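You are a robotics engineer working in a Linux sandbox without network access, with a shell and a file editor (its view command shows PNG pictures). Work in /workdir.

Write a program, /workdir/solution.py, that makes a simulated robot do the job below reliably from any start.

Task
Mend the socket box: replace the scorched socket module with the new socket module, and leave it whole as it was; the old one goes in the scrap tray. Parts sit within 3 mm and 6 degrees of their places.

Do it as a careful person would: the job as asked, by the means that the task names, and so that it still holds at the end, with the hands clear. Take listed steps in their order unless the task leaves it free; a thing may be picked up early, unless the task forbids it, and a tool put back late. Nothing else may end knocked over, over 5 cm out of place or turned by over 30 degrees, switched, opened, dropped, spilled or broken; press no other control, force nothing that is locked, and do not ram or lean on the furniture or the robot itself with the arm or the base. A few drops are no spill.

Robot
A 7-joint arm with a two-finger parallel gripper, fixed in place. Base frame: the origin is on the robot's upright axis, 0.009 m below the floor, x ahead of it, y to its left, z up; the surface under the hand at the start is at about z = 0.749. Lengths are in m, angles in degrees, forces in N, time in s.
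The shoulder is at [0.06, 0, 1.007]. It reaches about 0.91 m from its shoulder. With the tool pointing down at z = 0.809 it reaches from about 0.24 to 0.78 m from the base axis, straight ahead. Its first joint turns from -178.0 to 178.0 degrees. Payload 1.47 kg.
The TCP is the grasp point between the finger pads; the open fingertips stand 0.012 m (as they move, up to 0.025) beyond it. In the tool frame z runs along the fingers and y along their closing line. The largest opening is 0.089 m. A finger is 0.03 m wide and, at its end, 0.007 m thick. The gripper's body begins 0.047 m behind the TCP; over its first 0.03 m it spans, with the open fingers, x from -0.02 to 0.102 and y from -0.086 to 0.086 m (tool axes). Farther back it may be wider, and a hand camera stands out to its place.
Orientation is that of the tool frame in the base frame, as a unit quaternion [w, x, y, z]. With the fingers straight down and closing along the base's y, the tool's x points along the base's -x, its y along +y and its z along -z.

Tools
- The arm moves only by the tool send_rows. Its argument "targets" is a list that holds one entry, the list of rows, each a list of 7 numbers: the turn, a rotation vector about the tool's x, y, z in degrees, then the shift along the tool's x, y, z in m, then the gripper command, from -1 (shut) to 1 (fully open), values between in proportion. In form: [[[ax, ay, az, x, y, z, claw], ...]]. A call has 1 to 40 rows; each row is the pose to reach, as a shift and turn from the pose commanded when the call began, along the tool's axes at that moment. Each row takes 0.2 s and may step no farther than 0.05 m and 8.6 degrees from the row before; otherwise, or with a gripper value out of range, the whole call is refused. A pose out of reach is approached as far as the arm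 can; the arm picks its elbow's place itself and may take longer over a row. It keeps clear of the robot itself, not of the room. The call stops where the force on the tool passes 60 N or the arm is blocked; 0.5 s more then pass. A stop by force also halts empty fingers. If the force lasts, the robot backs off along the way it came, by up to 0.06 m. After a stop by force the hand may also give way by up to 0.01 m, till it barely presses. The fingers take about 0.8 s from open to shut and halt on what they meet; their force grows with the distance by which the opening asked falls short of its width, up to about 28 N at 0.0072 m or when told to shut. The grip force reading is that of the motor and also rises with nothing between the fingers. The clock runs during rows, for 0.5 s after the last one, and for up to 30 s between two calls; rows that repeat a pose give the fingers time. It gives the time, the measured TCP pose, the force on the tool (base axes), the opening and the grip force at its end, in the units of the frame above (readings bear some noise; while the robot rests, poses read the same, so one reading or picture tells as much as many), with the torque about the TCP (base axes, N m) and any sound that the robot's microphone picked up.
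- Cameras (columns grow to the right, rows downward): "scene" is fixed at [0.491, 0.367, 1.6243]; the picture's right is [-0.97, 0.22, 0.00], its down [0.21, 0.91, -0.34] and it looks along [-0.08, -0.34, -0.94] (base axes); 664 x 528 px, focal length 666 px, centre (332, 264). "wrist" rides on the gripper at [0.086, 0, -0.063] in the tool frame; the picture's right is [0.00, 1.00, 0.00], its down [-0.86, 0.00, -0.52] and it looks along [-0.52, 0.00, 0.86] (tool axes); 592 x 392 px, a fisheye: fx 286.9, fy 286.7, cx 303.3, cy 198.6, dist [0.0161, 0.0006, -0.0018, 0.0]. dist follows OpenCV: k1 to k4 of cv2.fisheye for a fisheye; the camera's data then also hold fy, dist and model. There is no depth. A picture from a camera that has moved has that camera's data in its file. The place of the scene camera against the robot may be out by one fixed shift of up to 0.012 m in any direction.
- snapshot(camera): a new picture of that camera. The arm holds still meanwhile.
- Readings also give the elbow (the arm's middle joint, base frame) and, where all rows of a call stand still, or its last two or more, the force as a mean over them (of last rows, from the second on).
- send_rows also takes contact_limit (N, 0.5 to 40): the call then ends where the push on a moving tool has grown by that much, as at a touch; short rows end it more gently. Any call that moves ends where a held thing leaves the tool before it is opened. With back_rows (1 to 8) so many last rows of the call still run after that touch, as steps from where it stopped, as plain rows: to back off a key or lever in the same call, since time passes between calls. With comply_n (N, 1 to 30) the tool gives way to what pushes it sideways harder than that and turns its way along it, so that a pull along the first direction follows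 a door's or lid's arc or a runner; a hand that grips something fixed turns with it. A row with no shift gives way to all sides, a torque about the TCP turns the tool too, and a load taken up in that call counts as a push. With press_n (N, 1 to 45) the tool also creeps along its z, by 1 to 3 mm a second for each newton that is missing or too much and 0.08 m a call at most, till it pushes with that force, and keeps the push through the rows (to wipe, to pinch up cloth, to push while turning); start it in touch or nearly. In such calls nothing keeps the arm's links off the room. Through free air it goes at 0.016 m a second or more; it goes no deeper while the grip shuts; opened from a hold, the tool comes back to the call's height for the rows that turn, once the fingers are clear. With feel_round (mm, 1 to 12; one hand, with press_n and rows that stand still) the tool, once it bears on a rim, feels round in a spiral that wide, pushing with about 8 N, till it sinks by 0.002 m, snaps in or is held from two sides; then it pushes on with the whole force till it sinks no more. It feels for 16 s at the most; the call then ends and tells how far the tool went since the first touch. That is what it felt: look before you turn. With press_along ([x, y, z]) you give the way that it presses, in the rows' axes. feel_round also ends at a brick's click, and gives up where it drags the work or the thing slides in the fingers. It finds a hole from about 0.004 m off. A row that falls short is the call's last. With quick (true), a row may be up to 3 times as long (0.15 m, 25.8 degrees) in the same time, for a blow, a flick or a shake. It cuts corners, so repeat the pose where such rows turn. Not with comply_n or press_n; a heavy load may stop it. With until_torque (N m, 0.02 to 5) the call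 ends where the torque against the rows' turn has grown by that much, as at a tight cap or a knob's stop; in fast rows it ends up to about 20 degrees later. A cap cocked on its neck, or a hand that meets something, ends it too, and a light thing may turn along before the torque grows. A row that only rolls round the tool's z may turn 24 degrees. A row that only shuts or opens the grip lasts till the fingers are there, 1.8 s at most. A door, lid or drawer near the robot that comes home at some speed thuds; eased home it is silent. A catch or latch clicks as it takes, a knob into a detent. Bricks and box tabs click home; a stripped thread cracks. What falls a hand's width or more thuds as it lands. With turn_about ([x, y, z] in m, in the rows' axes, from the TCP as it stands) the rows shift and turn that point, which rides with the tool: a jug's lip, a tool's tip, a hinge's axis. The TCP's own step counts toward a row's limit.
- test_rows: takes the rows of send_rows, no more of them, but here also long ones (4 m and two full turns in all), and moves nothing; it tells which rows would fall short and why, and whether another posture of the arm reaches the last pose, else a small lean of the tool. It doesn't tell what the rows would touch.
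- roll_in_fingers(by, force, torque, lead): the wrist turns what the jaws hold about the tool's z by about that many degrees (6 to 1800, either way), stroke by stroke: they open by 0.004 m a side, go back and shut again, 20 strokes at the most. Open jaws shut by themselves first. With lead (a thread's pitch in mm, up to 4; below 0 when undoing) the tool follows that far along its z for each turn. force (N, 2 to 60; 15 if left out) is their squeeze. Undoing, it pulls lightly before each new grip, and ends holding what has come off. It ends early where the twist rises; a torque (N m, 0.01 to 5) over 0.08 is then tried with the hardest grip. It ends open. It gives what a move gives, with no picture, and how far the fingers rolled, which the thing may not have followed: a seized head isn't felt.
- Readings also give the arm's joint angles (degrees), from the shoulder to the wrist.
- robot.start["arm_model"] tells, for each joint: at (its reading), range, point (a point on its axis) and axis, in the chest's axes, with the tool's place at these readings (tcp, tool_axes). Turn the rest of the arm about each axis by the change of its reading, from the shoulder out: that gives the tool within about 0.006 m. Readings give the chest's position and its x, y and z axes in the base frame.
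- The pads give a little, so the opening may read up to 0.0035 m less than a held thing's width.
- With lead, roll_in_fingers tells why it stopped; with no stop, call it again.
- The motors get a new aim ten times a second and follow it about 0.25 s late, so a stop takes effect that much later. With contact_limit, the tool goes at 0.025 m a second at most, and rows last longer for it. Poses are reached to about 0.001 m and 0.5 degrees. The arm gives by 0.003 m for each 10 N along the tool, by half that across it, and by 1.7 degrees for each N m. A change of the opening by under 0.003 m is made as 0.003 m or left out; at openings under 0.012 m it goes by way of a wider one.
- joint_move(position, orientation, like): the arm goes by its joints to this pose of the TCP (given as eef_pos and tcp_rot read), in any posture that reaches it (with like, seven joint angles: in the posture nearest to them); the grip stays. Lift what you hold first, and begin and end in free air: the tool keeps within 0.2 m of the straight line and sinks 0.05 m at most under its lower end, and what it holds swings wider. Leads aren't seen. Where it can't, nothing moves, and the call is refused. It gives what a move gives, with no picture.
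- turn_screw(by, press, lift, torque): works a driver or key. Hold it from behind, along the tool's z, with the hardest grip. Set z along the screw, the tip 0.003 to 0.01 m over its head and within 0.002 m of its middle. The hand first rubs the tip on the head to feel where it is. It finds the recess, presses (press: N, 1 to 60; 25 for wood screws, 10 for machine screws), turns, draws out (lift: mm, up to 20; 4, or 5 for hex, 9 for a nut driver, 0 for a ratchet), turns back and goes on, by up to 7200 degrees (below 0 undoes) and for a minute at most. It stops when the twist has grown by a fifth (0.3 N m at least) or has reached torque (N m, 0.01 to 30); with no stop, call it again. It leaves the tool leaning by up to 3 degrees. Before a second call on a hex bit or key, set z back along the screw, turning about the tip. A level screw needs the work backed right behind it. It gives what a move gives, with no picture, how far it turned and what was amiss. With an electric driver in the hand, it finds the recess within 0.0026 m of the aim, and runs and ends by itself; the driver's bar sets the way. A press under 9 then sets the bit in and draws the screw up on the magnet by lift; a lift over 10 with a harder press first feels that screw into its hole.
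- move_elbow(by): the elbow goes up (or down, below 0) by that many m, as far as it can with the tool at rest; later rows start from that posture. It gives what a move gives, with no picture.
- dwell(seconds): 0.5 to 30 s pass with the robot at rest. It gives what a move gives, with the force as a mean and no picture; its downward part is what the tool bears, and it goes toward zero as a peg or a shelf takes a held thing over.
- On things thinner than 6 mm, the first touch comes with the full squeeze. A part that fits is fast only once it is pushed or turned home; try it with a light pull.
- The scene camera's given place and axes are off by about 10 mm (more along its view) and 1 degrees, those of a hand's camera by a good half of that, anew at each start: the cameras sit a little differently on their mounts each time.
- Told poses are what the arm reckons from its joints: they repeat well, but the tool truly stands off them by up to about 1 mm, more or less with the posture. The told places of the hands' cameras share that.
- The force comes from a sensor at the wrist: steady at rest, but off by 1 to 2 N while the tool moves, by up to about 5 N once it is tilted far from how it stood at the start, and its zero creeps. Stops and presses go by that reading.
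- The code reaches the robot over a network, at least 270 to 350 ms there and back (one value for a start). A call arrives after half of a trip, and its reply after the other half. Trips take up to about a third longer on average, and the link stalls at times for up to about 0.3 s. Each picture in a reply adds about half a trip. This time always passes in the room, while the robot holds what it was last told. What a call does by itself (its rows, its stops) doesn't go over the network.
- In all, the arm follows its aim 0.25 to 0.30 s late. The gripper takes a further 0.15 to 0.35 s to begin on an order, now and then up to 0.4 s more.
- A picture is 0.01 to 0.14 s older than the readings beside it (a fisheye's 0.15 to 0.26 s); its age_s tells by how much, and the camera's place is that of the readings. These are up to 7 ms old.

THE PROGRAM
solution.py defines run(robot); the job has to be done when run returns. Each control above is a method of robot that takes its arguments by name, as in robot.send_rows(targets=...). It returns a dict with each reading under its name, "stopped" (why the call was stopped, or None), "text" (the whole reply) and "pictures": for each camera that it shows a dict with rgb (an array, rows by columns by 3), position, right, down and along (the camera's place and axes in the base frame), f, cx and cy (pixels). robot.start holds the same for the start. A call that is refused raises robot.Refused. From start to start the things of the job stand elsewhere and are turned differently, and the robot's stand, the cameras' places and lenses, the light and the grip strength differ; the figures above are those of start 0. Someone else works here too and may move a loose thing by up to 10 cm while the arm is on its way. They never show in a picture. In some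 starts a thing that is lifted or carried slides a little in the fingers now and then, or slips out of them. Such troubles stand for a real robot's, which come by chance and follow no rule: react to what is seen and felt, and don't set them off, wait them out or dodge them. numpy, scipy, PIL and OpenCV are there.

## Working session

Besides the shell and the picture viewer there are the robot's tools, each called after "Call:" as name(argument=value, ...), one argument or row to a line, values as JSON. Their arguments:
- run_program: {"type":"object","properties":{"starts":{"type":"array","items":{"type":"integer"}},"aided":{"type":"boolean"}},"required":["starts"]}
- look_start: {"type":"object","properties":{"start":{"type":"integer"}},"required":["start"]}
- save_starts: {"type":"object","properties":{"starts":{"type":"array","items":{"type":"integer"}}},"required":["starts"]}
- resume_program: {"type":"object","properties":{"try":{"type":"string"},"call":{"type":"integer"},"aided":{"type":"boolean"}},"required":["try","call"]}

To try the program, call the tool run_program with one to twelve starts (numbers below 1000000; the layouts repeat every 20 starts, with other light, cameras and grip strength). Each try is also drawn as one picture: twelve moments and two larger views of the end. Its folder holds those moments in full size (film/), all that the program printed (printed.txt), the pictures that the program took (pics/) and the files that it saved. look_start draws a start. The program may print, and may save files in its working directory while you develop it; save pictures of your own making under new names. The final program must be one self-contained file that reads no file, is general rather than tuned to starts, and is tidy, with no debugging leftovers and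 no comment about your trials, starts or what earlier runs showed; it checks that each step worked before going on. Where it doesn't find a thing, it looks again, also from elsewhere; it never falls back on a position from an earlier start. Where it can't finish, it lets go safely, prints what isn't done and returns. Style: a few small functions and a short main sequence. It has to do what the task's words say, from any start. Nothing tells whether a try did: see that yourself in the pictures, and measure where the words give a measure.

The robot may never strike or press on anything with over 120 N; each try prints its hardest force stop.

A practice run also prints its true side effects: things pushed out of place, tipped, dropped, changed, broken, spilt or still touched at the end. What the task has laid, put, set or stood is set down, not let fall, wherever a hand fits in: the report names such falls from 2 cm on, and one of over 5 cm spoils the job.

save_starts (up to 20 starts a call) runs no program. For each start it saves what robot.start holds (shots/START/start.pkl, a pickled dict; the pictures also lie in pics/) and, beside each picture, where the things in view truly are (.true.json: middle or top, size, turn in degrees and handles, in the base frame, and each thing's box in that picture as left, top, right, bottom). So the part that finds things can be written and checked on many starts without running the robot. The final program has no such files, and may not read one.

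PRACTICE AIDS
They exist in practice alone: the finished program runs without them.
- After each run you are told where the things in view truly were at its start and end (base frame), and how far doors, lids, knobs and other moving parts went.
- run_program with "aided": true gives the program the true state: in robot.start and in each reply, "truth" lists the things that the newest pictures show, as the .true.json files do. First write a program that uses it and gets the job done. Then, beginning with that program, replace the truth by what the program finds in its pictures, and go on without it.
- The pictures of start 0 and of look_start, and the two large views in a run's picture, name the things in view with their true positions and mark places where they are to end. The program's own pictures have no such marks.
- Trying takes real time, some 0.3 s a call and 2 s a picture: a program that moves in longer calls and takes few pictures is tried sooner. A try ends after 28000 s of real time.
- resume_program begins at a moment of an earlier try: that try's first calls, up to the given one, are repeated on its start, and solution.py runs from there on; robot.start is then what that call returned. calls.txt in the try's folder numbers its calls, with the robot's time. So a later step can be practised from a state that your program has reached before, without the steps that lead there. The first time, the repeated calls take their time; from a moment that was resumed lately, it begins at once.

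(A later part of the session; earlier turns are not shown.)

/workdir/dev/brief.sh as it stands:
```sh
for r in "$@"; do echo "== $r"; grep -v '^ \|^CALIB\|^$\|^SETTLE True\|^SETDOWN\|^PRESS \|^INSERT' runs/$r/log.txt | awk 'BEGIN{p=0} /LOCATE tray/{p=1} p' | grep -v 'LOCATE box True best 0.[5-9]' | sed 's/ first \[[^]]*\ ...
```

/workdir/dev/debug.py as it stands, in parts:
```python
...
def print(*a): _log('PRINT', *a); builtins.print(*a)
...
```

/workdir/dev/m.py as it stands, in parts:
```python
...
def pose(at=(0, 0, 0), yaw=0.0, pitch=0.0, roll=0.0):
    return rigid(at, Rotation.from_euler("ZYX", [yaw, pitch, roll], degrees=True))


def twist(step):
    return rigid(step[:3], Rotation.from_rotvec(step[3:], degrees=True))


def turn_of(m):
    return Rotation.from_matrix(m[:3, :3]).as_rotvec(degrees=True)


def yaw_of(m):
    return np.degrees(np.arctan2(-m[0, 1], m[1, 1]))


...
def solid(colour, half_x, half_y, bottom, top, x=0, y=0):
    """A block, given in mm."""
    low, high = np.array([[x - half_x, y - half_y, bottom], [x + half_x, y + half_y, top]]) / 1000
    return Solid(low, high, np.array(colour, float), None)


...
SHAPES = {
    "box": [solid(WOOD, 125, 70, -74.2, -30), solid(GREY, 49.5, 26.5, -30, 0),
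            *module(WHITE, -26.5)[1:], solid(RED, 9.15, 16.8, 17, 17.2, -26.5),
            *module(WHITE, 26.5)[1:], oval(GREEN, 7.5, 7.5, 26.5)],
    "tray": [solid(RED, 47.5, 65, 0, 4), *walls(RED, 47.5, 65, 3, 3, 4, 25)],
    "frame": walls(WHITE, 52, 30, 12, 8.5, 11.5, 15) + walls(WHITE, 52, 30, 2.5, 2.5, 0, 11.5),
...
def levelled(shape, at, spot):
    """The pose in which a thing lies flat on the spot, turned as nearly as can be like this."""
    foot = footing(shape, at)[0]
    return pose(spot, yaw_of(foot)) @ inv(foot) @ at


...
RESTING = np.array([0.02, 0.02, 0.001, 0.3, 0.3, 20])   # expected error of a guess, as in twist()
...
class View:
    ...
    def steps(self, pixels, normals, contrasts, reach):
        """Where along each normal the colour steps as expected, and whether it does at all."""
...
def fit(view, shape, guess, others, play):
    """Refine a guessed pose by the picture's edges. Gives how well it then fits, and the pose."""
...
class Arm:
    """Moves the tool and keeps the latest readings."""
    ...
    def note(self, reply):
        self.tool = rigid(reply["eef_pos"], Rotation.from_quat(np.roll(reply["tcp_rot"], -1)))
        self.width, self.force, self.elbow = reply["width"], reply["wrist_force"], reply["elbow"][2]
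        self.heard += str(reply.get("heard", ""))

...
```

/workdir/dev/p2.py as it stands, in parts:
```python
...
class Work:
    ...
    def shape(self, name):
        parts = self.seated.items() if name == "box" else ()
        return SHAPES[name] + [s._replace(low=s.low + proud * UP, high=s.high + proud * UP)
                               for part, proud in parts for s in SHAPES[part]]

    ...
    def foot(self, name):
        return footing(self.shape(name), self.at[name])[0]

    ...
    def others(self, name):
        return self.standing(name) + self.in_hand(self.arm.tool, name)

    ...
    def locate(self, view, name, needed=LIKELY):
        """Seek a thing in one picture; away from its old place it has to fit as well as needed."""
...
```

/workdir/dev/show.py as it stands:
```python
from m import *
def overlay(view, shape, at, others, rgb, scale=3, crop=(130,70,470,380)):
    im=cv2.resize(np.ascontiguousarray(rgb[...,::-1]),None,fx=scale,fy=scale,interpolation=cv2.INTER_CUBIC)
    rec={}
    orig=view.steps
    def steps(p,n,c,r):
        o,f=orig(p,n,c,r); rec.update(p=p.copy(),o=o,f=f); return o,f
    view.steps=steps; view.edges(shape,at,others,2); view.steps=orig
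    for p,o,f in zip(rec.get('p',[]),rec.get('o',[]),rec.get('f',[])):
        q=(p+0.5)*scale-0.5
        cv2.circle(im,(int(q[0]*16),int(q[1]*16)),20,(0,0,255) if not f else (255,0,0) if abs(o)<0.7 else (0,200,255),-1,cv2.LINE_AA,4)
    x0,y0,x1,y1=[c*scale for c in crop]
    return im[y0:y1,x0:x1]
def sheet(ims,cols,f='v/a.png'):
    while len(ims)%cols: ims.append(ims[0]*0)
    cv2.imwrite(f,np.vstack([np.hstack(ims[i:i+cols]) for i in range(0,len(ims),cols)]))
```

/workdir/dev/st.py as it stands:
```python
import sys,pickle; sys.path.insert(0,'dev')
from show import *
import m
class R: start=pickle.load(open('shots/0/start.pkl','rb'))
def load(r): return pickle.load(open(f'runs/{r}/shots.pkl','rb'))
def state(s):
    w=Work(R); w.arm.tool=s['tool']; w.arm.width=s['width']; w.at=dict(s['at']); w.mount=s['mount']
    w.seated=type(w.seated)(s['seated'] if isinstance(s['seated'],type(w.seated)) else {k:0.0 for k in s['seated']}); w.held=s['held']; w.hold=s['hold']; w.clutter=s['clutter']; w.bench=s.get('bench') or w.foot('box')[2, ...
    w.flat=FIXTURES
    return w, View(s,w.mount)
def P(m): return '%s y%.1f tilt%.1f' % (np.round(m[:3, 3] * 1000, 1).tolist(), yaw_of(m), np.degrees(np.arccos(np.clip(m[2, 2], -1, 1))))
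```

```bash
cd /workdir && cat > dev/seg.sh <<'E'
# seg.sh run startpattern endpattern [nth]
awk -v a="$2" -v b="$3" -v n="${4:-1}" '$0~a{c++; if(c==n)p=1} p{print} p&&$0~b{exit}' runs/$1/log.txt | sed 's/elbow.*//; s/ first \[[^]]*\]//; s/contact_limit/lim/; s/change of hold/dh/' | cut -c1-190
E
sh dev/seg.sh 020_start1 "^PRESS frame" "^PRESSED"; grep "PRESSED" runs/020_*/log.txt | awk -F: '{printf "%s %s; ", substr($1,10,7), $2}'; echo; grep -h -B3 "arm met" runs/020_start1/log.txt runs/020_start8/log.txt | cut -c1-250; grep -h "snap" runs/020_*/log.txt | sed 's/elbow.*//' | cut -c1-170
```

```text
PRESS frame
  #225 t320  [0.4892, 0.4909, 0.8947] F [0.2, -0.3, -0.7] M [0.05, 0.03, 0.01] w 0.0472   
  #227 t322  [0.489, 0.491, 0.8946] F [0.3, -0.8, -0.2] M [0.12, 0.05, 0.01] w 0.0472   
  #228 shot 20
LOCATE box True best 0.78 of 1 [489.6, 490.4, 816.8] y-47.6 tilt0.1
  #229 t325 {'lim': 4.0} [0.4894, 0.4899, 0.8631] F [0.4, -0.5, -0.3] M [0.08, 0.06, 0.01] w 0.0472   
    feel False [-0.15, -0.42, 0.31]
  #230 t326 {'lim': 4.0} [0.4893, 0.4913, 0.8628] F [0.1, -0.8, 0.0] M [0.12, 0.01, 0.01] w 0.0472   
    feel False [-0.08, 0.9, 0.01]
  #231 t328 {'lim': 4.0} [0.49, 0.4892, 0.8629] F [-0.1, -0.7, 0.2] M [0.09, -0.01, 0.01] w 0.0472   
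    feel False [0.51, -1.1, 0.11]
  #232 t329 {'lim': 4.0} [0.4891, 0.4912, 0.8623] F [0.0, -0.7, -0.1] M [0.1, 0.01, 0.0] w 0.0472   
    feel False [-0.49, 0.69, -0.49]
SETTLE True [-0.49, 0.69, -0.49]
  #233 t331 {'lim': 4.0} [0.4897, 0.4912, 0.8568] F [-0.2, -0.8, 0.7] M [0.12, -0.01, 0.01] w 0.0472 stopped in row 4: touch  
    feel True [0.28, 0.72, 5.01]
  #234 t333 {'press_n': 12} [0.4903, 0.492, 0.8559] F [-1.3, -1.2, 12.0] M [-0.02, 0.15, 0.05] w 0.0484   
  #235 t335 {'press_n': 22} [0.4908, 0.4924, 0.8561] F [-1.4, -2.8, 21.7] M [-0.03, 0.23, 0.02] w 0.046   
  #236 t338 {'press_n': 32} [0.4904, 0.4924, 0.8551] F [-2.6, -4.0, 34.4] M [-0.14, 0.21, 0.01] w 0.0488   
  #237 t340 {'press_n': 40} [0.4892, 0.491, 0.8356] F [3.9, 3.7, 21.8] M [0.14, -0.01, 0.03] w 0.084   
  #238 t342 {'press_n': 45} [0.4885, 0.4902, 0.8306] F [2.0, 1.4, 11.0] M [0.06, 0.06, 0.0] w 0.0775 stopped in row 4: the held thing left the tool  
  #239 t344 {'press_n': 45} [0.4892, 0.4908, 0.8127] F [-7.5, -10.9, 35.9] M [0.11, -0.08, 0.01] w 0.0916   
  #240 t346 {'press_n': 1} [0.4865, 0.4879, 0.8214] F [-1.5, -3.8, 11.1] M [0.16, 0.07, 0.02] w 0.0853   
  #242 t348  [0.4877, 0.4895, 0.8741] F [0.2, -0.4, -0.3] M [0.06, 0.03, 0.0] w 0.0476 stopped in row 3: the held thing left the tool  
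PRINT Setback: the arm met something.
  #244 t349  [0.4876, 0.4888, 0.9134] F [0.0, 0.0, -1.0] M [0.01, 0.01, 0.01] w 0.0472   
PRESS frame
  #246 t351  [0.4899, 0.4905, 0.9142] F [0.4, -0.4, -0.4] M [0.07, 0.06, 0.0] w 0.0472   
  #248 t352  [0.4897, 0.4914, 0.8959] F [0.4, -0.1, -0.3] M [0.03, 0.04, 0.01] w 0.0472   
  #249 shot 21
LOCATE box True best 0.34 of 6 [485.3, 485.4, 815.3] y-47.8 tilt0.3
  #250 t358 {'lim': 4.0} [0.4855, 0.4851, 0.8614] F [0.4, -0.1, 0.0] M [0.02, 0.06, 0.01] w 0.0472   
    feel False [0.13, -0.17, 0.09]
SETTLE True [0.13, -0.17, 0.09]
  #251 t360 {'lim': 4.0} [0.4855, 0.4854, 0.8567] F [-0.5, -0.7, 0.8] M [0.06, -0.01, 0.0] w 0.0472 stopped in row 4: touch  
    feel True [-0.04, 0.2, 6.4]
  #252 t362 {'press_n': 12} [0.4864, 0.4863, 0.857] F [0.5, -1.3, 12.1] M [0.02, -0.02, 0.0] w 0.0428   
  #253 t364 {'press_n': 22} [0.4868, 0.4872, 0.8564] F [-0.9, -2.0, 21.5] M [-0.14, 0.11, 0.01] w 0.0448   
  #254 t368 {'press_n': 32} [0.4873, 0.4875, 0.855] F [-1.8, -2.6, 33.3] M [-0.15, 0.12, 0.04] w 0.0496   
  #255 t370 {'press_n': 40} [0.4879, 0.488, 0.8541] F [-0.4, -1.4, 41.1] M [-0.07, 0.17, 0.05] w 0.0512   
  #256 t373 {'press_n': 45} [0.4889, 0.4888, 0.8563] F [0.3, -0.8, 3.3] M [0.05, 0.0, 0.0] w 0.0452 stopped in row 6: the arm was blocked (hand on something out  
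  #257 t374 {'press_n': 45} [0.4884, 0.4894, 0.8576] F [-0.8, -1.8, 1.2] M [0.15, -0.01, 0.0] w 0.044 stopped in row 3: the held thing left the tool  
  #258 t377 {'press_n': 1} [0.4886, 0.4895, 0.8572] F [0.0, -1.2, 1.8] M [0.14, 0.03, 0.0] w 0.0467   
  #260 t378  [0.4865, 0.4853, 0.8928] F [0.4, -0.7, -0.4] M [0.12, 0.05, 0.01] w 0.0467   
PRESSED frame False 3.9
start1/ PRESSED new module True 0.9; start1/ PRESSED frame False 3.9; start1/ PRESSED frame False 2.0; start1/ PRESSED frame False 3.3; start3/ PRESSED new module True 0.7; start3/ PRESSED frame True 2.0; start5/ PRESSED new module True 1.0; start5/ PRESSED frame True 1.6; start6/ PRESSED new module True 1.3; start6/ PRESSED frame True 0.6; start7/ PRESSED new module True 0.3; start7/ PRESSED frame True 0.8; start8/ PRESSED new module True 0.5; start8/ PRESSED frame False 4.4; start8/ PRESSED frame False -40.3; start8/ PRESSED frame False 2.0; 
  #239 t344 {'press_n': 45} [0.4892, 0.4908, 0.8127] F [-7.5, -10.9, 35.9] M [0.11, -0.08, 0.01] w 0.0916   elbow 1.17  [41, 46, 12, 77, -10, 58, -78]
  #240 t346 {'press_n': 1} [0.4865, 0.4879, 0.8214] F [-1.5, -3.8, 11.1] M [0.16, 0.07, 0.02] w 0.0853   elbow 1.18  [41, 46, 12, 76, -10, 61, -79]
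  #242 t348  [0.4877, 0.4895, 0.8741] F [0.2, -0.4, -0.3] M [0.06, 0.03, 0.0] w 0.0476 stopped in row 3: the held thing left the tool  elbow 1.19  [41, 42, 13, 72, -9, 67, -79]
PRINT Setback: the arm met something.
--
  #251 t364 {'press_n': 45} [0.3746, 0.4878, 0.8192] F [-2.2, -5.1, 7.7] M [0.12, -0.05, 0.01] w 0.0763 stopped in row 6: the held thing left the tool  elbow 1.22  [33, 34, 29, 100, -21, 51, -69]
  #252 t366 {'press_n': 1} [0.374, 0.4868, 0.831] F [-1.9, -2.1, 7.5] M [0.03, 0.0, -0.01] w 0.068   elbow 1.23  [32, 33, 29, 100, -20, 52, -69]
  #254 t368  [0.3772, 0.4894, 0.8671] F [-0.3, -0.1, -0.8] M [0.0, -0.04, 0.0] w 0.0496 stopped in row 2: the held thing left the tool  elbow 1.24  [32, 31, 31, 97, -18, 57, -71]
PRINT Setback: the arm met something.
  #192 t276 {'press_n': 40} [0.4898, 0.4918, 0.8583] F [-1.7, -1.5, 39.4] M [-0.09, 0.19, 0.01] w 0.0  [('heard', 'snap')] 
PRINT Stopped: the frame does not snap in. Not done: put the cover frame back.
  #233 t323 {'press_n': 32} [0.5297, -0.0177, 0.8542] F [-4.0, -1.0, 32.8] M [0.05, 0.29, 0.02] w 0.0  [('heard', 'snap')] 
  #286 t389 {'press_n': 12} [0.5308, -0.0174, 0.8515] F [-1.7, -0.1, 9.7] M [0.07, -0.11, -0.01] w 0.0453  [('heard', 'snap')] 
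  #197 t286 {'press_n': 12} [0.5325, 0.3107, 0.847] F [-2.4, -2.5, 11.5] M [-0.07, 0.05, 0.0] w 0.0  [('heard', 'snap')] 
  #242 t341 {'contact_limit': 4.0} [0.5318, 0.3105, 0.8274] F [0.1, 0.5, -1.9] M [-0.01, -0.06, -0.01] w 0.0598 stopped in row 4: touch [('heard', 'snap')] 
  #212 t290 {'press_n': 22} [0.6597, 0.2629, 0.8589] F [-1.8, -0.6, 20.5] M [0.0, 0.16, -0.02] w 0.0  [('heard', 'snap')] 
  #266 t358 {'press_n': 12} [0.6606, 0.2621, 0.8569] F [-3.1, -1.5, 13.5] M [-0.26, 0.12, -0.01] w 0.0414  [('heard', 'snap')] 
  #162 t234 {'press_n': 22} [0.5636, -0.1121, 0.8579] F [-3.4, 0.8, 21.5] M [0.09, 0.17, 0.02] w 0.0  [('heard', 'snap')] 
  #214 t304 {'press_n': 32} [0.5664, -0.1108, 0.854] F [-4.8, 2.0, 38.8] M [-0.01, 0.4, -0.07] w 0.0488  [('heard', 'snap')] 
  #194 t281 {'press_n': 22} [0.3809, 0.4958, 0.8642] F [-1.3, -2.4, 21.2] M [-0.07, 0.08, 0.01] w 0.0  [('heard', 'snap')] 
PRINT Stopped: the frame does not snap in. Not done: put the cover frame back.
```

```bash
cd /workdir && for r in 020_start3 020_start6; do grep -B4 -A22 "slipped" runs/$r/log.txt | grep -v "feel" | sed 's/elbow.*//; s/ first \[[^]]*\]//; s/F \[.*\] w/w/' | cut -c1-150; echo; done; sh dev/brief.sh 020_start8 | awk '/PRESSED new/{p=1} p' | cut -c1-130
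```

```text
SETDOWN new module
  #102 t159  [0.3636, -0.0258, 0.811] w 0.0304   
  #103 t162 {'contact_limit': 3} [0.3606, -0.0252, 0.7875] w 0.0191 stopped in row 13: touch  
  #104 t164  [0.362, -0.0251, 0.7873] w 0.0189   
PRINT Setback: a part slipped in the fingers.
  #106 t165  [0.3633, -0.025, 0.8217] w 0.0189   
SETDOWN new module
  #108 t166  [0.3631, -0.0254, 0.8109] w 0.0189   
  #109 t169 {'contact_limit': 3} [0.3646, -0.0258, 0.7878] w 0.0189 stopped in row 10: touch  
  #110 t171 {'contact_limit': 8} [0.3645, -0.0257, 0.7878] w 0.0189 stopped in row 3: touch  
  #111 t172  [0.3638, -0.0253, 0.7875] w 0.0329   
  #113 t174  [0.3632, -0.0254, 0.8278] w 0.0329   
PICK new module cost 49.2 lean 0 turn 181 w 0.048 -> bench [18.3, -165.0, -61.4] y180.0 tilt90.2
  #115 t176  [0.3638, -0.0255, 0.8481] w 0.0596   
  #117 t178  [0.4194, -0.0299, 0.8476] w 0.0596   
  #119 t181  [0.4185, -0.0292, 0.8479] w 0.0596   
  #121 t183  [0.364, -0.0263, 0.847] w 0.0596   
  #123 t184  [0.3642, -0.0261, 0.8266] w 0.0596   
  #124 shot 11
LOCATE new module True best 0.70 of 2 [362.9, -27.4, 749.9] y-4.0 tilt90.0
PRINT Setback: the new module is not where it was.
  #126 t186  [0.3644, -0.0264, 0.8668] w 0.0596   
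PICK new module cost 48.9 lean -0 turn 181 w 0.048 -> bench [18.3, -165.0, -61.4] y180.0 tilt90.2
  #128 t188  [0.3614, -0.0273, 0.8667] w 0.0596   
  #130 t190  [0.3607, -0.0276, 0.8065] w 0.0596   

  #94 t141 {'contact_limit': 6} [0.5284, 0.0947, 0.7794] w 0.0479   
  #96 t142  [0.5286, 0.0955, 0.812] w 0.0369 stopped in row 2: the held thing left the tool  
  #97 t144  [0.5286, 0.0955, 0.812] w 0.0   
PRINT Setback: a part slipped in the fingers.
  #99 t145  [0.5283, 0.0955, 0.8514] w 0.0   
  #100 t147  [0.5283, 0.0955, 0.8516] w 0.0141   
  #102 t149  [0.5281, 0.0956, 0.8923] w 0.0141   
  #103 t151  [0.5283, 0.0954, 0.8918] w 0.0885   
  #104 shot 11
LOCATE new module True best 0.92 of 2 [526.8, 94.3, 755.5] y82.2 tilt89.9
PICK new module cost 43.1 lean -0 turn 71 w 0.048 -> bench [21.8, -165.0, -61.5] y180.0 tilt89.9
  #106 t154  [0.5274, 0.096, 0.892] w 0.0604   
  #108 t155  [0.5272, 0.0967, 0.8124] w 0.0604   
  #109 shot 12
LOCATE new module True best 0.79 of 2 [526.5, 94.7, 755.2] y82.5 tilt89.9
  #111 t157  [0.5277, 0.0961, 0.8044] w 0.0604   
  #112 t160 {'contact_limit': 4.0} [0.526, 0.0964, 0.772] w 0.0604   
  #113 t161 {'contact_limit': 4.0} [0.5263, 0.0962, 0.7719] w 0.0604   
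  #114 t162 {'contact_limit': 4.0} [0.5276, 0.0968, 0.7718] w 0.0604   
  #115 t163 {'contact_limit': 4.0} [0.5262, 0.0964, 0.7731] w 0.0604   
SETTLE True [-0.68, 0.07, 1.03]
  #116 t166  [0.5261, 0.0963, 0.7731] w 0.0479   

PRESSED new True 0.5
PICK frame cost 0.5 lean 0 turn 238 w 0.060 -> box [0.0, 0.0, 0.0] y-0.0 tilt0.0
LOCATE frame 0.71 of 2 [136.6, 486.5, 749.0] y-41.4 tilt0.1
SIGHT frame in box [0.05, -0.38, 39.92] [0.23, -0.02, -0.37] | dh [-0.78, -0.15, 0.45] [0.12, -0.11, -0.3]
SIGHT frame in box [-0.01, -0.46, 10.87] [-0.66, -0.1, -1.02] | dh [-0.64, -0.2, 0.36] [0.12, -0.11, -0.33]
SIGHT frame in box [0.74, 1.3, 9.86] [0.52, -0.01, 1.18] | dh [-0.54, -0.22, 0.33] [0.14, -0.26, -0.31]
PRINT Setback: the arm met something.
LOCATE box 0.30 of 5 [379.5, 491.8, 821.9] y-40.7 tilt0.2
PRESSED frame False 4.4
PICK frame cost 2.0 lean 0 turn 262 w 0.060 -> bench [-180.0, -165.0, -74.2] y-0.0 tilt0.2
PICK frame cost 0.2 lean 0 turn 238 w 0.060 -> box [0.0, 0.0, 0.0] y-0.0 tilt0.0
LOCATE frame 0.71 of 2 [135.2, 485.2, 749.0] y-41.7 tilt0.1
SIGHT frame in box [0.6, 1.41, 34.42] [0.17, 0.38, -1.04] | dh [-0.36, -0.42, -3.24] [0.08, -0.03, -0.9]
SIGHT frame in box [-1.04, -0.98, 10.75] [0.03, 0.21, -0.57] | dh [-0.22, -0.43, -3.31] [0.09, -0.25, -0.96]
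SIGHT frame in box [0.3, 0.74, 6.4] [0.26, -1.04, 0.03] | dh [-1.2, -0.38, -6.76] [0.11, -1.35, -0.99]
PRESSED frame False -40.3
PICK frame cost 2.0 lean -0 turn 263 w 0.060 -> bench [-180.0, -165.0, -74.2] y-0.0 tilt0.0
LOCATE box 0.33 of 4 [383.6, 493.9, 820.2] y-40.6 tilt0.5
PICK frame cost 0.2 lean 0 turn 238 w 0.060 -> box [0.0, 0.0, 0.0] y0.0 tilt0.0
LOCATE frame 0.70 of 2 [135.2, 487.0, 749.3] y-41.4 tilt0.1
SIGHT frame in box [2.02, 1.43, 37.47] [0.4, -0.4, 0.17] | dh [0.02, -0.02, 0.17] [0.11, 0.01, -0.17]
SIGHT frame in box [0.22, -0.69, 9.87] [-0.17, -0.67, -1.13] | dh [0.22, -0.07, 0.11] [0.15, -0.17, -0.18]
SIGHT frame in box [0.0, 0.8, 9.44] [0.27, 0.31, 1.33] | dh [0.31, -0.07, 0.0] [0.14, -0.21, -0.16]
SIGHT frame in box [0.28, 1.05, 8.99] [0.08, 0.4, 0.84] | dh [0.27, -0.07, 0.03] [0.14, -0.17, -0.18]
SIGHT frame in box [0.06, -2.04, 10.26] [-0.4, -0.07, -1.51] | dh [0.23, -0.07, 0.12] [0.12, -0.23, -0.17]
SIGHT frame in box [-0.18, 1.52, 9.72] [0.13, 0.01, 0.92] | dh [0.22, -0.01, 0.1] [0.11, -0.09, -0.12]
SIGHT frame in box [0.31, 1.0, 9.55] [0.31, 0.01, 0.05] | dh [0.22, -0.01, 0.11] [0.09, -0.02, -0.17]
SIGHT frame in box [-0.49, -1.46, 10.29] [-0.37, 0.08, -0.95] | dh [0.19, -0.07, 0.16] [0.11, -0.04, -0.21]
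SIGHT frame in box [2.18, 1.25, 9.66] [0.21, 0.28, 0.84] | dh [0.12, -0.04, 0.14] [0.09, 0.23, -0.15]
SIGHT frame in box [1.27, -0.24, 9.58] [0.01, -0.34, -1.39] | dh [0.22, -0.05, 0.07] [0.1, 0.17, -0.15]
SIGHT frame in box [1.87, -0.27, 9.19] [0.13, 0.33, 0.89] | dh [0.19, -0.05, 0.21] [0.15, 0.26, -0.26]
SIGHT frame in box [-3.13, -0.81, 9.98] [0.07, 0.01, -0.4] | dh [0.11, -0.04, 0.18] [0.16, 0.26, -0.26]
SIGHT frame in box [-0.53, 1.47, 9.77] [0.21, -0.05, 0.83] | dh [0.17, -0.03, 0.22] [0.14, 0.29, -0.18]
PRINT Setback: the frame does not go in.
PICK frame cost 0.2 lean -0 turn 238 w 0.060 -> box [-0.0, 0.0, 0.0] y0.0 tilt0.0
LOCATE frame 0.70 of 2 [138.0, 488.8, 749.3] y-41.3 tilt0.1
SIGHT frame in box [0.67, 1.63, 35.54] [0.77, -0.02, -1.35] | dh [0.02, 0.57, -5.19] [0.32, 0.02, -1.01]
SIGHT frame in box [-0.08, -1.27, 10.37] [-0.48, -0.15, -0.52] | dh [0.0, 0.47, -5.16] [0.27, 0.11, -1.15]
SIGHT frame in box [-0.19, -0.03, 9.96] [-0.17, -0.16, -0.16] | dh [0.16, 0.5, -5.18] [0.3, -0.07, -1.1]
SIGHT frame in box [0.55, 1.55, 10.08] [0.4, 0.44, 0.91] | dh [0.2, 0.56, -5.26] [0.24, -0.07, -0.97]
SIGHT frame in box [0.72, -0.15, 9.7] [0.14, 0.23, -0.82] | dh [0.17, 0.52, -5.15] [0.27, -0.06, -1.08]
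SIGHT frame in box [-1.35, 0.21, 10.02] [0.08, 0.41, 0.54] | dh [-0.11, 0.49, -4.97] [0.25, 0.08, -1.04]
SIGHT frame in box [0.82, 1.51, 10.02] [0.46, 0.02, 0.73] | dh [0.11, 0.56, -5.17] [0.18, 0.18, -0.98]
PRESSED frame False 2.0
PRINT Stopped: the frame does not snap in. Not done: put the cover frame back.
CPU 55
0
```

```bash
cd /workdir && grep -n -A8 "INSERT frame" runs/020_start8/log.txt | head -9 | cut -c1-120; cat dev/m.py > solution.py; cat >> solution.py <<'E'

def run(robot):
    import pickle
    arm = Arm(robot); arm.opening = 0.0
    out = []
    def go(steps, **k):
        r = robot.send_rows(targets=[[[*map(float, s[3:]), *map(float, s[:3]), -1.0] for s in steps]], **k)
        arm.note(r); out.append((np.array(steps[-1]), len(steps), k, arm.tool, r['joint angles'], r['stopped']))
    go([np.array([0, 0, -0.02, 0, 0, 0])])
    Z = np.zeros(6)
    for i in range(4): go([Z])
    for axis, d in ((1, 0.0003), (5, 0.2)):
        for s in [1] * 8 + [-1] * 12 + [1] * 4:
            go([np.eye(6)[axis] * d * s], contact_limit=4)
    for i in range(5):
        go([np.eye(6)[2] * 0.0025 * k for k in (1, 2, 3, 4)], contact_limit=4)
        go([np.eye(6)[2] * -0.0025 * k for k in (1, 2, 3, 4)], contact_limit=4)
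    for i in range(4): go([Z] * 6)
    pickle.dump(out, open('arm.pkl', 'wb'))
E
```

```text
229:INSERT frame
230-  #214 t307  [0.1361, 0.4866, 0.8873] F [-0.1, 0.0, -0.9] M [0.0, -0.01, -0.01] w 0.06   elbow 1.28  [42, 12, 40, 11
231-  #216 t311  [0.3801, 0.4937, 0.8868] F [0.1, -0.2, -0.4] M [0.03, 0.02, 0.01] w 0.06   elbow 1.24  [32, 30, 30, 94,
232-  #217 shot 18
233-LOCATE box True best 0.65 of 5 first [0.65, 0.65, 0.59, 0.6] [380.5, 492.9, 822.8] y-40.9 tilt0.2
234-SIGHT frame in box [0.05, -0.38, 39.92] [0.23, -0.02, -0.37] | change of hold [-0.78, -0.15, 0.45] [0.12, -0.11, -0.
235-  #218 t315 {'contact_limit': 4.0} [0.3804, 0.4939, 0.8578] F [-0.2, -0.2, -0.4] M [0.02, -0.02, 0.0] w 0.06   elbow
236-    feel False [-0.3, 0.39, 1.22]
237-  #219 shot 19
```

Call:
resume_program(
  try="020_start8",
  call=216,
)

```text
start 8: the program ran to its end; ended at 397 s after 67 calls; force stops 0; side effects: mod cover is still touched; picture: runs/021_start8/film.png
truly, at the start (base frame, m): switch module middle [0.361, 0.511, 0.825], turned -40.0 degrees; new socket module middle [0.601, 0.446, 0.762], turned -136.0 degrees; lamp module middle [0.402, 0.477, 0.825], turned -40.0 degrees; cover frame middle [0.381, 0.494, 0.831], turned -40.0 degrees; scorched socket module middle [0.381, 0.494, 0.825], turned -40.0 degrees; mod scrap top [0.218, 0.631, 0.753], turned -40.0 degrees; scrap tray middle [0.218, 0.631, 0.762], turned -40.0 degrees
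truly, at the end (base frame, m): switch module middle [0.36, 0.51, 0.825], turned -40.0 degrees; new socket module middle [0.38, 0.493, 0.825], turned -40.0 degrees; lamp module middle [0.401, 0.476, 0.825], turned -40.0 degrees; cover frame middle [0.38, 0.493, 0.891], turned -41.0 degrees; scorched socket module middle [0.217, 0.63, 0.769], turned -41.0 degrees; mod scrap top [0.218, 0.631, 0.753], turned -40.0 degrees; socket block middle [0.38, 0.493, 0.786], turned -40.0 degrees; scrap tray middle [0.218, 0.631, 0.762], turned -40.0 degrees; rubber damper middle [0.58, 0.346, 0.754], turned 140.0 degrees; rubber damper middle [0.542, 0.3, 0.754], turned 140.0 degrees; rubber damper middle [0.618, 0.314, 0.754], turned 140.0 degrees; rubber damper middle [0.58, 0.268, 0.754], turned 140.0 degrees; square fan middle [0.688, 0.236, 0.762], turned -37.0 degrees
```

```bash
cd /workdir && cat > dev/t11.py <<'E'
from st import *
import glob
O=pickle.load(open(sorted(glob.glob('runs/*/arm.pkl'))[-1],'rb'))
T0=O[0][3]; c=np.eye(4); J0=np.array(O[0][4])
for s,n,k,T,J,st in O[1:]:
    c=c@twist(s); e=inv(c)@inv(T0)@T
    print('cmd y%.1f z%.0f r%.1f'%(c[1,3]*1e3,c[2,3]*1e3,turn_of(c)[2]),'err',*('%.1f'%v for v in e[:3,3]*1e3),'|',*('%.1f'%v for v in turn_of(e)),'| J',*('%.1f'%v for v in np.array(J)-J0),st or '')
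E
python3 dev/t11.py
```

```text
cmd y0.0 z0 r0.0 err -0.2 0.1 -0.1 | 0.0 0.0 0.1 | J 0.0 -0.1 0.0 0.0 0.0 0.0 0.0 
cmd y0.0 z0 r0.0 err -0.2 0.1 -0.1 | 0.0 0.0 0.1 | J 0.0 -0.1 0.0 0.0 0.0 0.0 0.0 
cmd y0.0 z0 r0.0 err -0.2 0.1 -0.1 | 0.0 0.0 0.1 | J 0.0 -0.1 0.0 0.0 0.0 0.0 0.0 
cmd y0.0 z0 r0.0 err -0.2 0.1 -0.1 | 0.0 0.0 0.1 | J 0.0 -0.1 0.0 0.0 0.0 0.0 0.0 
cmd y0.3 z0 r0.0 err -0.2 -0.2 -0.1 | 0.0 0.0 0.1 | J 0.0 -0.1 0.0 0.0 0.0 0.0 0.0 
cmd y0.6 z0 r0.0 err -0.2 -0.5 -0.1 | 0.0 0.0 0.1 | J 0.0 -0.1 0.0 0.0 0.0 0.0 0.0 
cmd y0.9 z0 r0.0 err -0.0 0.2 -0.0 | 0.0 0.0 0.1 | J 0.1 0.2 -0.1 -0.3 -0.1 0.1 0.0 
cmd y1.2 z0 r0.0 err -0.1 -0.2 -0.0 | 0.0 0.0 0.1 | J 0.1 0.2 0.0 -0.3 -0.1 0.1 0.0 
cmd y1.5 z0 r0.0 err -0.1 -0.5 -0.0 | 0.0 0.0 0.1 | J 0.1 0.2 0.0 -0.3 -0.1 0.1 0.0 
cmd y1.8 z0 r0.0 err -0.1 -0.8 -0.0 | 0.0 0.0 0.1 | J 0.1 0.2 0.0 -0.3 -0.1 0.1 0.0 
cmd y2.1 z0 r0.0 err 0.1 -0.2 0.2 | 0.0 0.0 0.1 | J 0.2 0.4 -0.1 -0.6 -0.1 0.2 0.1 
cmd y2.4 z0 r0.0 err 0.1 -0.5 0.1 | 0.0 0.0 0.1 | J 0.2 0.4 -0.1 -0.5 -0.1 0.2 0.1 
cmd y2.1 z0 r0.0 err 0.1 -0.2 0.1 | 0.0 0.0 0.1 | J 0.2 0.4 -0.1 -0.5 -0.1 0.2 0.1 
cmd y1.8 z0 r0.0 err 0.1 0.1 0.2 | 0.0 0.0 0.1 | J 0.2 0.4 -0.1 -0.5 -0.1 0.2 0.1 
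cmd y1.5 z0 r0.0 err -0.2 -0.3 0.1 | 0.0 0.0 0.1 | J 0.1 0.2 0.0 -0.2 -0.1 0.1 0.0 
cmd y1.2 z0 r0.0 err -0.1 -0.1 0.1 | 0.0 0.0 0.1 | J 0.1 0.2 0.0 -0.2 -0.1 0.1 0.0 
cmd y0.9 z0 r0.0 err -0.1 0.2 0.1 | 0.0 0.0 0.1 | J 0.1 0.2 0.0 -0.2 -0.1 0.1 0.0 
cmd y0.6 z0 r0.0 err -0.2 -0.4 0.3 | 0.0 0.0 0.1 | J -0.1 0.0 0.0 0.1 0.0 -0.1 0.0 
cmd y0.3 z0 r0.0 err -0.1 -0.1 0.2 | 0.0 0.0 0.1 | J 0.0 0.0 0.0 0.1 0.0 0.0 0.0 
cmd y0.0 z0 r0.0 err -0.1 0.2 0.2 | 0.0 0.0 0.1 | J 0.0 0.0 0.0 0.1 0.0 0.0 0.0 
cmd y-0.3 z0 r0.0 err -0.1 0.5 0.2 | 0.0 0.0 0.1 | J 0.0 0.0 0.0 0.1 0.0 0.0 0.0 
cmd y-0.6 z0 r0.0 err -0.2 -0.5 0.3 | 0.0 0.0 0.1 | J -0.2 -0.2 0.0 0.4 0.1 -0.2 0.0 
cmd y-0.9 z0 r0.0 err -0.1 -0.2 0.3 | 0.0 0.0 0.1 | J -0.1 -0.2 0.0 0.4 0.1 -0.2 0.0 
cmd y-1.2 z0 r0.0 err -0.1 0.1 0.3 | 0.0 0.0 0.1 | J -0.1 -0.2 0.0 0.4 0.1 -0.2 0.0 
cmd y-0.9 z0 r0.0 err -0.1 -0.2 0.3 | 0.0 0.0 0.1 | J -0.1 -0.2 0.0 0.4 0.1 -0.2 0.0 
cmd y-0.6 z0 r0.0 err -0.1 -0.5 0.3 | 0.0 0.0 0.1 | J -0.1 -0.2 0.0 0.4 0.1 -0.2 0.0 
cmd y-0.3 z0 r0.0 err -0.1 -0.8 0.3 | 0.0 0.0 0.1 | J -0.1 -0.2 0.0 0.4 0.1 -0.2 0.0 
cmd y0.0 z0 r0.0 err -0.2 0.2 0.2 | 0.0 0.0 0.1 | J 0.0 0.0 0.0 0.1 0.0 0.0 0.0 
cmd y0.0 z0 r0.2 err -0.3 0.1 0.2 | 0.0 0.0 -0.1 | J 0.0 0.0 0.0 0.1 0.0 -0.1 0.0 
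cmd y0.0 z0 r0.4 err -0.3 0.1 0.4 | 0.0 0.0 0.2 | J 0.0 0.0 -0.1 0.1 0.0 -0.1 0.5 
cmd y0.0 z0 r0.6 err -0.4 0.1 0.3 | 0.0 0.0 0.0 | J 0.0 0.0 -0.1 0.1 0.0 -0.1 0.5 
cmd y0.0 z0 r0.8 err -0.4 0.1 0.3 | 0.0 0.0 -0.2 | J 0.0 0.0 -0.1 0.1 0.0 -0.1 0.5 
cmd y0.0 z0 r1.0 err -0.3 0.1 0.4 | 0.0 0.0 0.1 | J 0.1 -0.1 -0.2 0.1 0.1 -0.1 1.0 
cmd y0.0 z0 r1.2 err -0.3 0.1 0.4 | 0.0 0.0 -0.1 | J 0.1 -0.1 -0.2 0.1 0.1 -0.1 1.0 
cmd y0.0 z0 r1.4 err -0.2 0.1 -0.5 | 0.0 0.0 0.2 | J 0.2 -0.1 -0.3 0.0 0.2 0.0 1.4 
cmd y0.0 z0 r1.6 err -0.3 -0.2 -0.1 | 0.0 0.0 -0.0 | J 0.1 -0.1 -0.2 0.1 0.2 0.0 1.4 
cmd y0.0 z0 r1.4 err -0.3 -0.2 -0.2 | 0.0 0.0 0.2 | J 0.1 -0.1 -0.2 0.1 0.2 0.0 1.4 
cmd y0.0 z0 r1.2 err -0.3 -0.2 -0.2 | 0.0 0.0 0.4 | J 0.1 -0.1 -0.2 0.1 0.2 0.0 1.4 
cmd y0.0 z0 r1.0 err -0.3 -0.1 -0.1 | 0.0 0.0 0.1 | J 0.1 -0.1 -0.2 0.1 0.1 0.0 0.9 
cmd y0.0 z0 r0.8 err -0.3 -0.2 -0.1 | 0.0 0.0 0.3 | J 0.1 -0.1 -0.2 0.1 0.1 0.0 0.9 
cmd y0.0 z0 r0.6 err -0.3 -0.1 -0.1 | 0.0 0.0 0.0 | J 0.0 -0.1 -0.1 0.1 0.0 0.0 0.5 
cmd y0.0 z0 r0.4 err -0.3 -0.2 0.0 | 0.0 0.0 0.2 | J 0.0 -0.1 -0.1 0.1 0.0 0.0 0.5 
cmd y0.0 z0 r0.2 err -0.3 -0.2 0.0 | 0.0 0.0 0.4 | J 0.0 -0.1 -0.1 0.1 0.0 0.0 0.5 
cmd y0.0 z0 r0.0 err -0.4 -0.2 0.0 | 0.0 0.0 0.1 | J -0.1 -0.1 0.0 0.1 0.0 0.0 0.0 
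cmd y0.0 z0 r-0.2 err -0.3 -0.2 0.1 | 0.0 0.0 0.3 | J 0.0 -0.1 0.0 0.1 0.0 0.0 0.0 
cmd y0.0 z0 r-0.4 err -0.3 -0.1 0.1 | -0.0 -0.0 -0.2 | J -0.1 0.0 0.1 0.1 -0.1 0.0 -0.5 
cmd y0.0 z0 r-0.6 err -0.3 -0.1 0.1 | -0.0 -0.0 0.1 | J -0.1 0.0 0.1 0.1 -0.1 0.0 -0.4 
cmd y0.0 z0 r-0.8 err -0.3 -0.1 0.1 | -0.0 -0.0 0.3 | J -0.1 0.0 0.1 0.1 -0.1 0.0 -0.4 
cmd y0.0 z0 r-0.6 err -0.3 -0.1 0.1 | -0.0 -0.0 0.1 | J -0.1 0.0 0.1 0.1 -0.1 0.0 -0.5 
cmd y0.0 z0 r-0.4 err -0.3 -0.1 0.1 | -0.0 -0.0 -0.1 | J -0.1 0.0 0.1 0.1 -0.1 0.0 -0.5 
cmd y0.0 z0 r-0.2 err -0.3 -0.1 0.1 | -0.0 -0.0 -0.3 | J -0.1 0.0 0.1 0.1 -0.1 0.0 -0.4 
cmd y0.0 z0 r0.0 err -0.3 -0.2 0.2 | 0.0 0.0 0.1 | J 0.0 0.0 0.0 0.1 0.0 0.0 0.0 
cmd y0.0 z10 r0.0 err 0.0 -0.1 0.5 | 0.0 0.0 0.1 | J 0.0 0.6 -0.2 0.9 -0.4 -1.4 0.3 
cmd y0.0 z0 r0.0 err -0.1 -0.3 0.3 | 0.0 0.0 0.1 | J -0.1 -0.1 0.0 0.2 0.0 -0.1 0.0 
cmd y0.0 z10 r0.0 err -0.0 0.1 0.4 | 0.0 0.0 0.1 | J 0.1 0.6 -0.2 0.8 -0.4 -1.3 0.3 
cmd y0.0 z0 r0.0 err -0.3 0.4 0.1 | 0.0 0.0 0.1 | J -0.1 0.0 0.0 0.0 -0.1 0.0 0.0 
cmd y0.0 z10 r0.0 err 0.2 0.2 0.3 | 0.0 0.0 0.1 | J 0.0 0.6 -0.2 0.8 -0.5 -1.3 0.3 
cmd y0.0 z0 r0.0 err -0.6 -0.4 0.0 | 0.0 0.0 0.1 | J -0.2 -0.1 0.1 0.2 0.0 0.0 0.0 
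cmd y0.0 z10 r0.0 err 0.0 -0.1 0.2 | 0.0 0.0 0.1 | J 0.0 0.6 -0.2 0.9 -0.5 -1.3 0.3 
cmd y0.0 z0 r0.0 err -0.5 -0.2 0.0 | 0.0 0.0 0.1 | J -0.1 -0.1 0.1 0.1 0.0 0.0 0.0 
cmd y0.0 z10 r0.0 err -0.4 -1.1 0.0 | 0.0 0.0 0.1 | J -0.1 0.4 -0.1 1.1 -0.4 -1.4 0.3 
cmd y0.0 z0 r0.0 err -0.4 0.0 -0.3 | -0.1 0.0 0.1 | J -0.1 -0.1 0.1 0.0 -0.1 0.0 0.0 
cmd y0.0 z0 r0.0 err -0.4 -0.0 0.0 | 0.0 0.0 0.1 | J -0.1 0.0 0.1 0.1 -0.1 0.0 0.0 
cmd y0.0 z0 r0.0 err -0.3 -0.1 -0.1 | 0.0 0.0 0.1 | J -0.1 0.0 0.1 0.1 -0.1 0.0 0.0 
cmd y0.0 z0 r0.0 err -0.3 -0.1 0.0 | 0.0 0.0 0.1 | J -0.1 0.0 0.1 0.1 -0.1 0.0 0.0 
cmd y0.0 z0 r0.0 err -0.3 -0.1 0.0 | 0.0 0.0 0.1 | J -0.1 0.0 0.1 0.1 -0.1 0.0 0.0 
```

```bash
cd /workdir && awk '/INSERT frame/{c++} c==3{print}' runs/020_start8/log.txt | grep -v "feel\|shot" | sed -n '5,42p' | sed "s/ first \[[^]]*\]//; s/F \[.*\] w [0-9.]*//; s/elbow [0-9.]*//; s/| change.*//; s/{'contact_limit': 4.0}/L/; s/stopped in row//" | cut -c1-130; cat > dev/t12.py <<'E'
from st import *
S=load('020_start8')
for i,s in enumerate(S):
    if s['held']=='frame' and 30<i<42: print(i,s['call'],round(yaw_of(s['tool']),2),end='; ')
E
python3 dev/t12.py
```

```text
SIGHT frame in box [2.02, 1.43, 37.47] [0.4, -0.4, 0.17] 
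  #380 t560 L [0.381, 0.4956, 0.8556]      [31, 34, 33, 95, -22, 58, -69]
LOCATE box True best 0.60 of 5 [382.0, 495.2, 823.2] y-39.6 tilt0.1
SIGHT frame in box [0.22, -0.69, 9.87] [-0.17, -0.67, -1.13] 
  #382 t562 L [0.3819, 0.4957, 0.8535]      [30, 34, 33, 96, -21, 56, -70]
SETTLE True [0.03, 0.11, -0.28]
  #383 t564 L [0.3814, 0.4958, 0.8514]   4: touch    [30, 34, 33, 96, -22, 56, -70]
  #385 t565  [0.3814, 0.4956, 0.8554]      [30, 34, 33, 96, -21, 57, -70]
LOCATE box True best 0.63 of 5 [381.5, 494.6, 822.9] y-41.0 tilt0.2
SIGHT frame in box [0.0, 0.8, 9.44] [0.27, 0.31, 1.33] 
  #387 t568 L [0.3808, 0.4949, 0.854]      [30, 34, 33, 95, -21, 57, -70]
  #388 t569 L [0.3819, 0.4952, 0.854]      [31, 34, 32, 96, -22, 57, -69]
  #389 t570 L [0.3807, 0.4958, 0.8527]      [31, 34, 32, 96, -22, 56, -68]
  #390 t571 L [0.3813, 0.4952, 0.8537]      [30, 34, 33, 95, -21, 57, -69]
SETTLE True [-0.03, -0.15, 0.08]
  #391 t573 L [0.3815, 0.4955, 0.8508]   4: touch    [30, 34, 33, 95, -21, 57, -69]
  #393 t574  [0.3817, 0.4953, 0.8548]      [30, 34, 33, 95, -21, 57, -69]
LOCATE box True best 0.59 of 5 [381.1, 494.1, 822.9] y-41.8 tilt0.3
SIGHT frame in box [0.28, 1.05, 8.99] [0.08, 0.4, 0.84] 
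  #395 t577 L [0.3799, 0.494, 0.8534]      [31, 34, 32, 96, -22, 57, -68]
  #396 t578 L [0.3818, 0.4944, 0.8535]      [30, 34, 33, 96, -21, 57, -68]
  #397 t579 L [0.3815, 0.4946, 0.8549]      [31, 34, 32, 95, -22, 57, -68]
  #398 t580 L [0.3814, 0.4946, 0.8533]      [30, 34, 33, 96, -21, 57, -68]
SETTLE True [-0.03, 0.26, -0.27]
  #399 t582 L [0.3815, 0.4951, 0.851]   4: touch    [30, 34, 33, 96, -21, 56, -68]
  #401 t584  [0.3808, 0.494, 0.8554]      [31, 34, 32, 95, -21, 58, -68]
LOCATE box True best 0.60 of 5 [382.6, 494.8, 822.4] y-40.3 tilt0.4
SIGHT frame in box [0.06, -2.04, 10.26] [-0.4, -0.07, -1.51] 
  #403 t586 L [0.3819, 0.4959, 0.8522]      [30, 34, 33, 95, -22, 57, -69]
SETTLE True [0.21, 0.04, -0.81]
  #404 t588 L [0.3821, 0.4961, 0.8513]   3: touch    [31, 34, 33, 95, -22, 57, -69]
  #406 t589  [0.3817, 0.4963, 0.8552]      [30, 34, 33, 95, -22, 57, -70]
LOCATE box True best 0.64 of 3 [381.6, 494.5, 822.6] y-41.2 tilt0.3
SIGHT frame in box [-0.18, 1.52, 9.72] [0.13, 0.01, 0.92] 
  #408 t591 L [0.3815, 0.4951, 0.854]      [30, 34, 33, 96, -22, 57, -69]
  #409 t592 L [0.3817, 0.4962, 0.8527]      [31, 34, 32, 95, -22, 57, -68]
  #410 t594 L [0.3813, 0.4953, 0.8537]      [31, 34, 33, 96, -22, 57, -68]
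  #411 t595 L [0.3818, 0.4962, 0.8521]      [31, 34, 32, 95, -22, 57, -68]
31 379 -40.12; 32 381 -40.1; 33 386 -39.13; 34 394 -40.42; 35 402 -41.23; 36 407 -39.74; 37 415 -40.74; 38 423 -40.72; 39 428 -39.77; 40 433 -40.75; 41 441 -39.26; 
```

```bash
cd /workdir && cat > dev/t12.py <<'E'
from st import *
S=load('020_start8'); ims=[]
for i in (31,32,34):
    w,v=state(S[i]); w.locate(v,'box')
    ims.append(overlay(v,w.shape('box'),w.at['box'],w.others('box'),S[i]['rgb'],2,(165,60,435,392)))
sheet(ims,3)
E
python3 dev/t12.py
```

```text
(no output)
```

View /workdir/v/a.png

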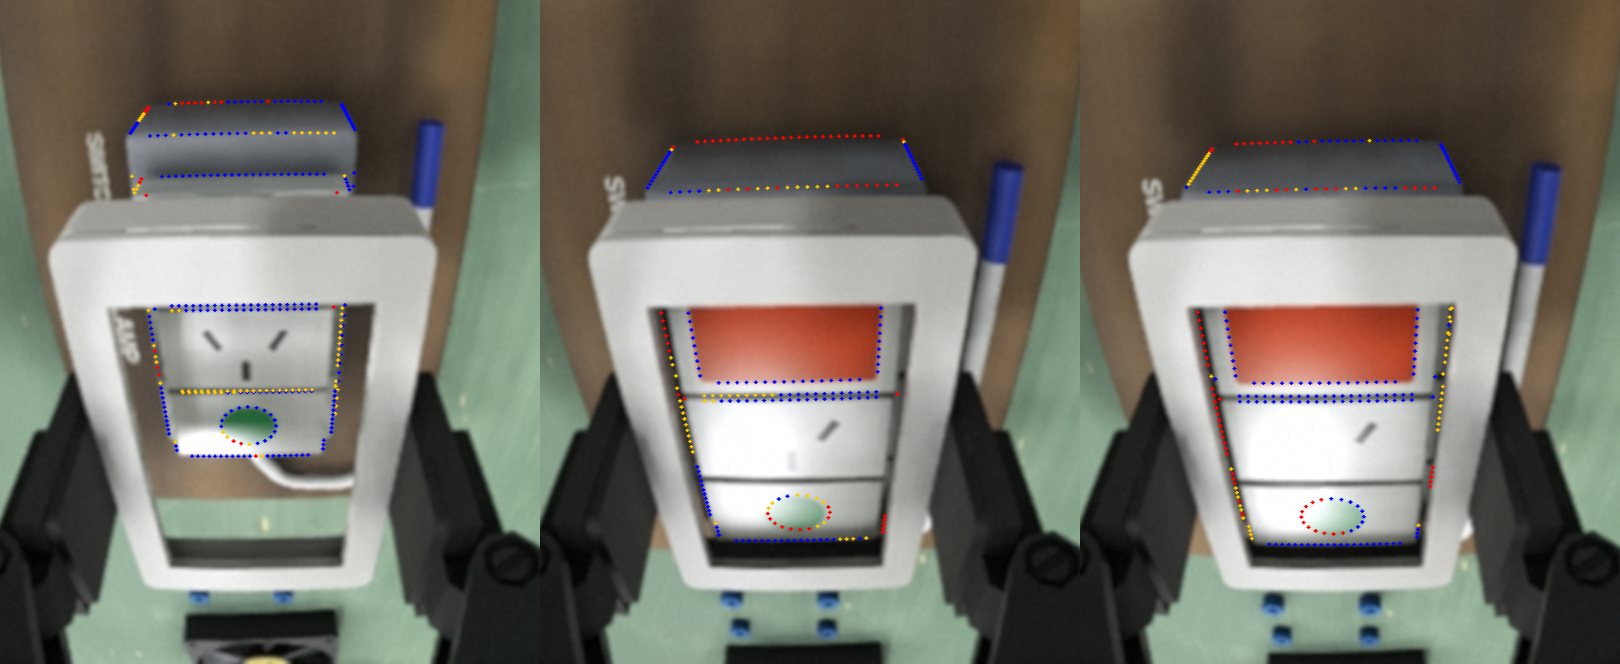

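```bash
cd /workdir && cat > dev/t13.py <<'E'
from st import *
import glob
runs=['017_start0','018_start2','018_start9','018_start11']+['020_start%d'%k for k in (1,3,5,6,7,8)]
def true_box(s):
    t=s['truth']; n=[k for k in ('socket block','switch module','lamp module') if k in t]
    if len(n)<3: return None
    p=np.mean([t[k]['middle'] for k in n],0); return pose([p[0],p[1],t['lamp module']['middle'][2]-0.00175],t['socket block'].get('turn',t['socket block'].get('turned')))
D=[]
for r in runs:
    S=load(r)
    for i,s in enumerate(S):
        if i<5 or s['rgb'].shape[0]!=392: continue
        tb=true_box(s); loc=(inv(s['at']['box'])@s['tool'])[:3,3]
        if tb is None or norm(loc[:2])>0.04 or loc[2]>0.1 or norm((tb-s['at']['box'])[:3,3])>0.004: continue
        if r in('020_start1','020_start8') and i>22 and not s['held']: continue
        if r[:3]!='020' and not s['held'] and 'new module' in s['seated']: continue
        D.append((r,i,(s['held'] or 'empty')+(' low' if loc[2]<0.058 else ' high'),tb,s))
def evaluate():
    E={}
    for r,i,k,tb,s in D:
        w,v=state(s); g=levelled(w.shape('box'),w.at['box'],np.array([*w.foot('box')[:2,3],w.bench]))
        sc,at=fit(v,w.shape('box'),g,w.others('box'),RESTING); e=inv(tb)@at
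        E.setdefault(k,{}).setdefault(r,[]).append([*(e[:3,3]*1000),yaw_of(e),sc])
    base={r:np.mean(v,0)*[1,1,1,1,0] for r,v in E['empty high'].items()}
    for k,v in E.items():
        a=np.vstack([np.array(x)-base[r] for r,x in v.items()]); wi=np.vstack([np.array(x)-np.mean(x,0) for x in v.values() if len(x)>1] or [np.zeros(5)])
        print('%-16s n%d'%(k,len(a)),'mean',a.mean(0).round(2),'sd',a.std(0).round(2),'within',wi.std(0).round(2)[:4])
    print('base',np.mean(list(base.values()),0).round(2),np.std(list(base.values()),0).round(2))
if __name__=='__main__':
    print(D[0][4]['truth']['socket block'])
    evaluate()
    SHAPES['box'][0]=solid((120,85,60),125,70,-74.2,-30)
    evaluate()
E
OMP_NUM_THREADS=1 python3 dev/t13.py
```

```text
Traceback (most recent call last):
  File "/workdir/dev/t13.py", line 13, in <module>
    tb=true_box(s); loc=(inv(s['at']['box'])@s['tool'])[:3,3]
  File "/workdir/dev/t13.py", line 7, in true_box
    p=np.mean([t[k]['middle'] for k in n],0); return pose([p[0],p[1],t['lamp module']['middle'][2]-0.00175],t['socket block'].get('turn',t['socket block'].get('turned')))
               ~~~~^^^^^^^^^^
KeyError: 'middle'
```

```bash
cd /workdir && python3 -c "
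import pickle
print(pickle.load(open('runs/020_start8/shots.pkl','rb'))[31]['truth']['socket block'])"
```

```text
{'name': 'socket block', 'centre': [0.382, 0.495, 0.786], 'size': [0.25, 0.14, 0.074], 'yaw': -40.0, 'tilt': 0, 'foot_top_z': [0.749, 0.823]}
```

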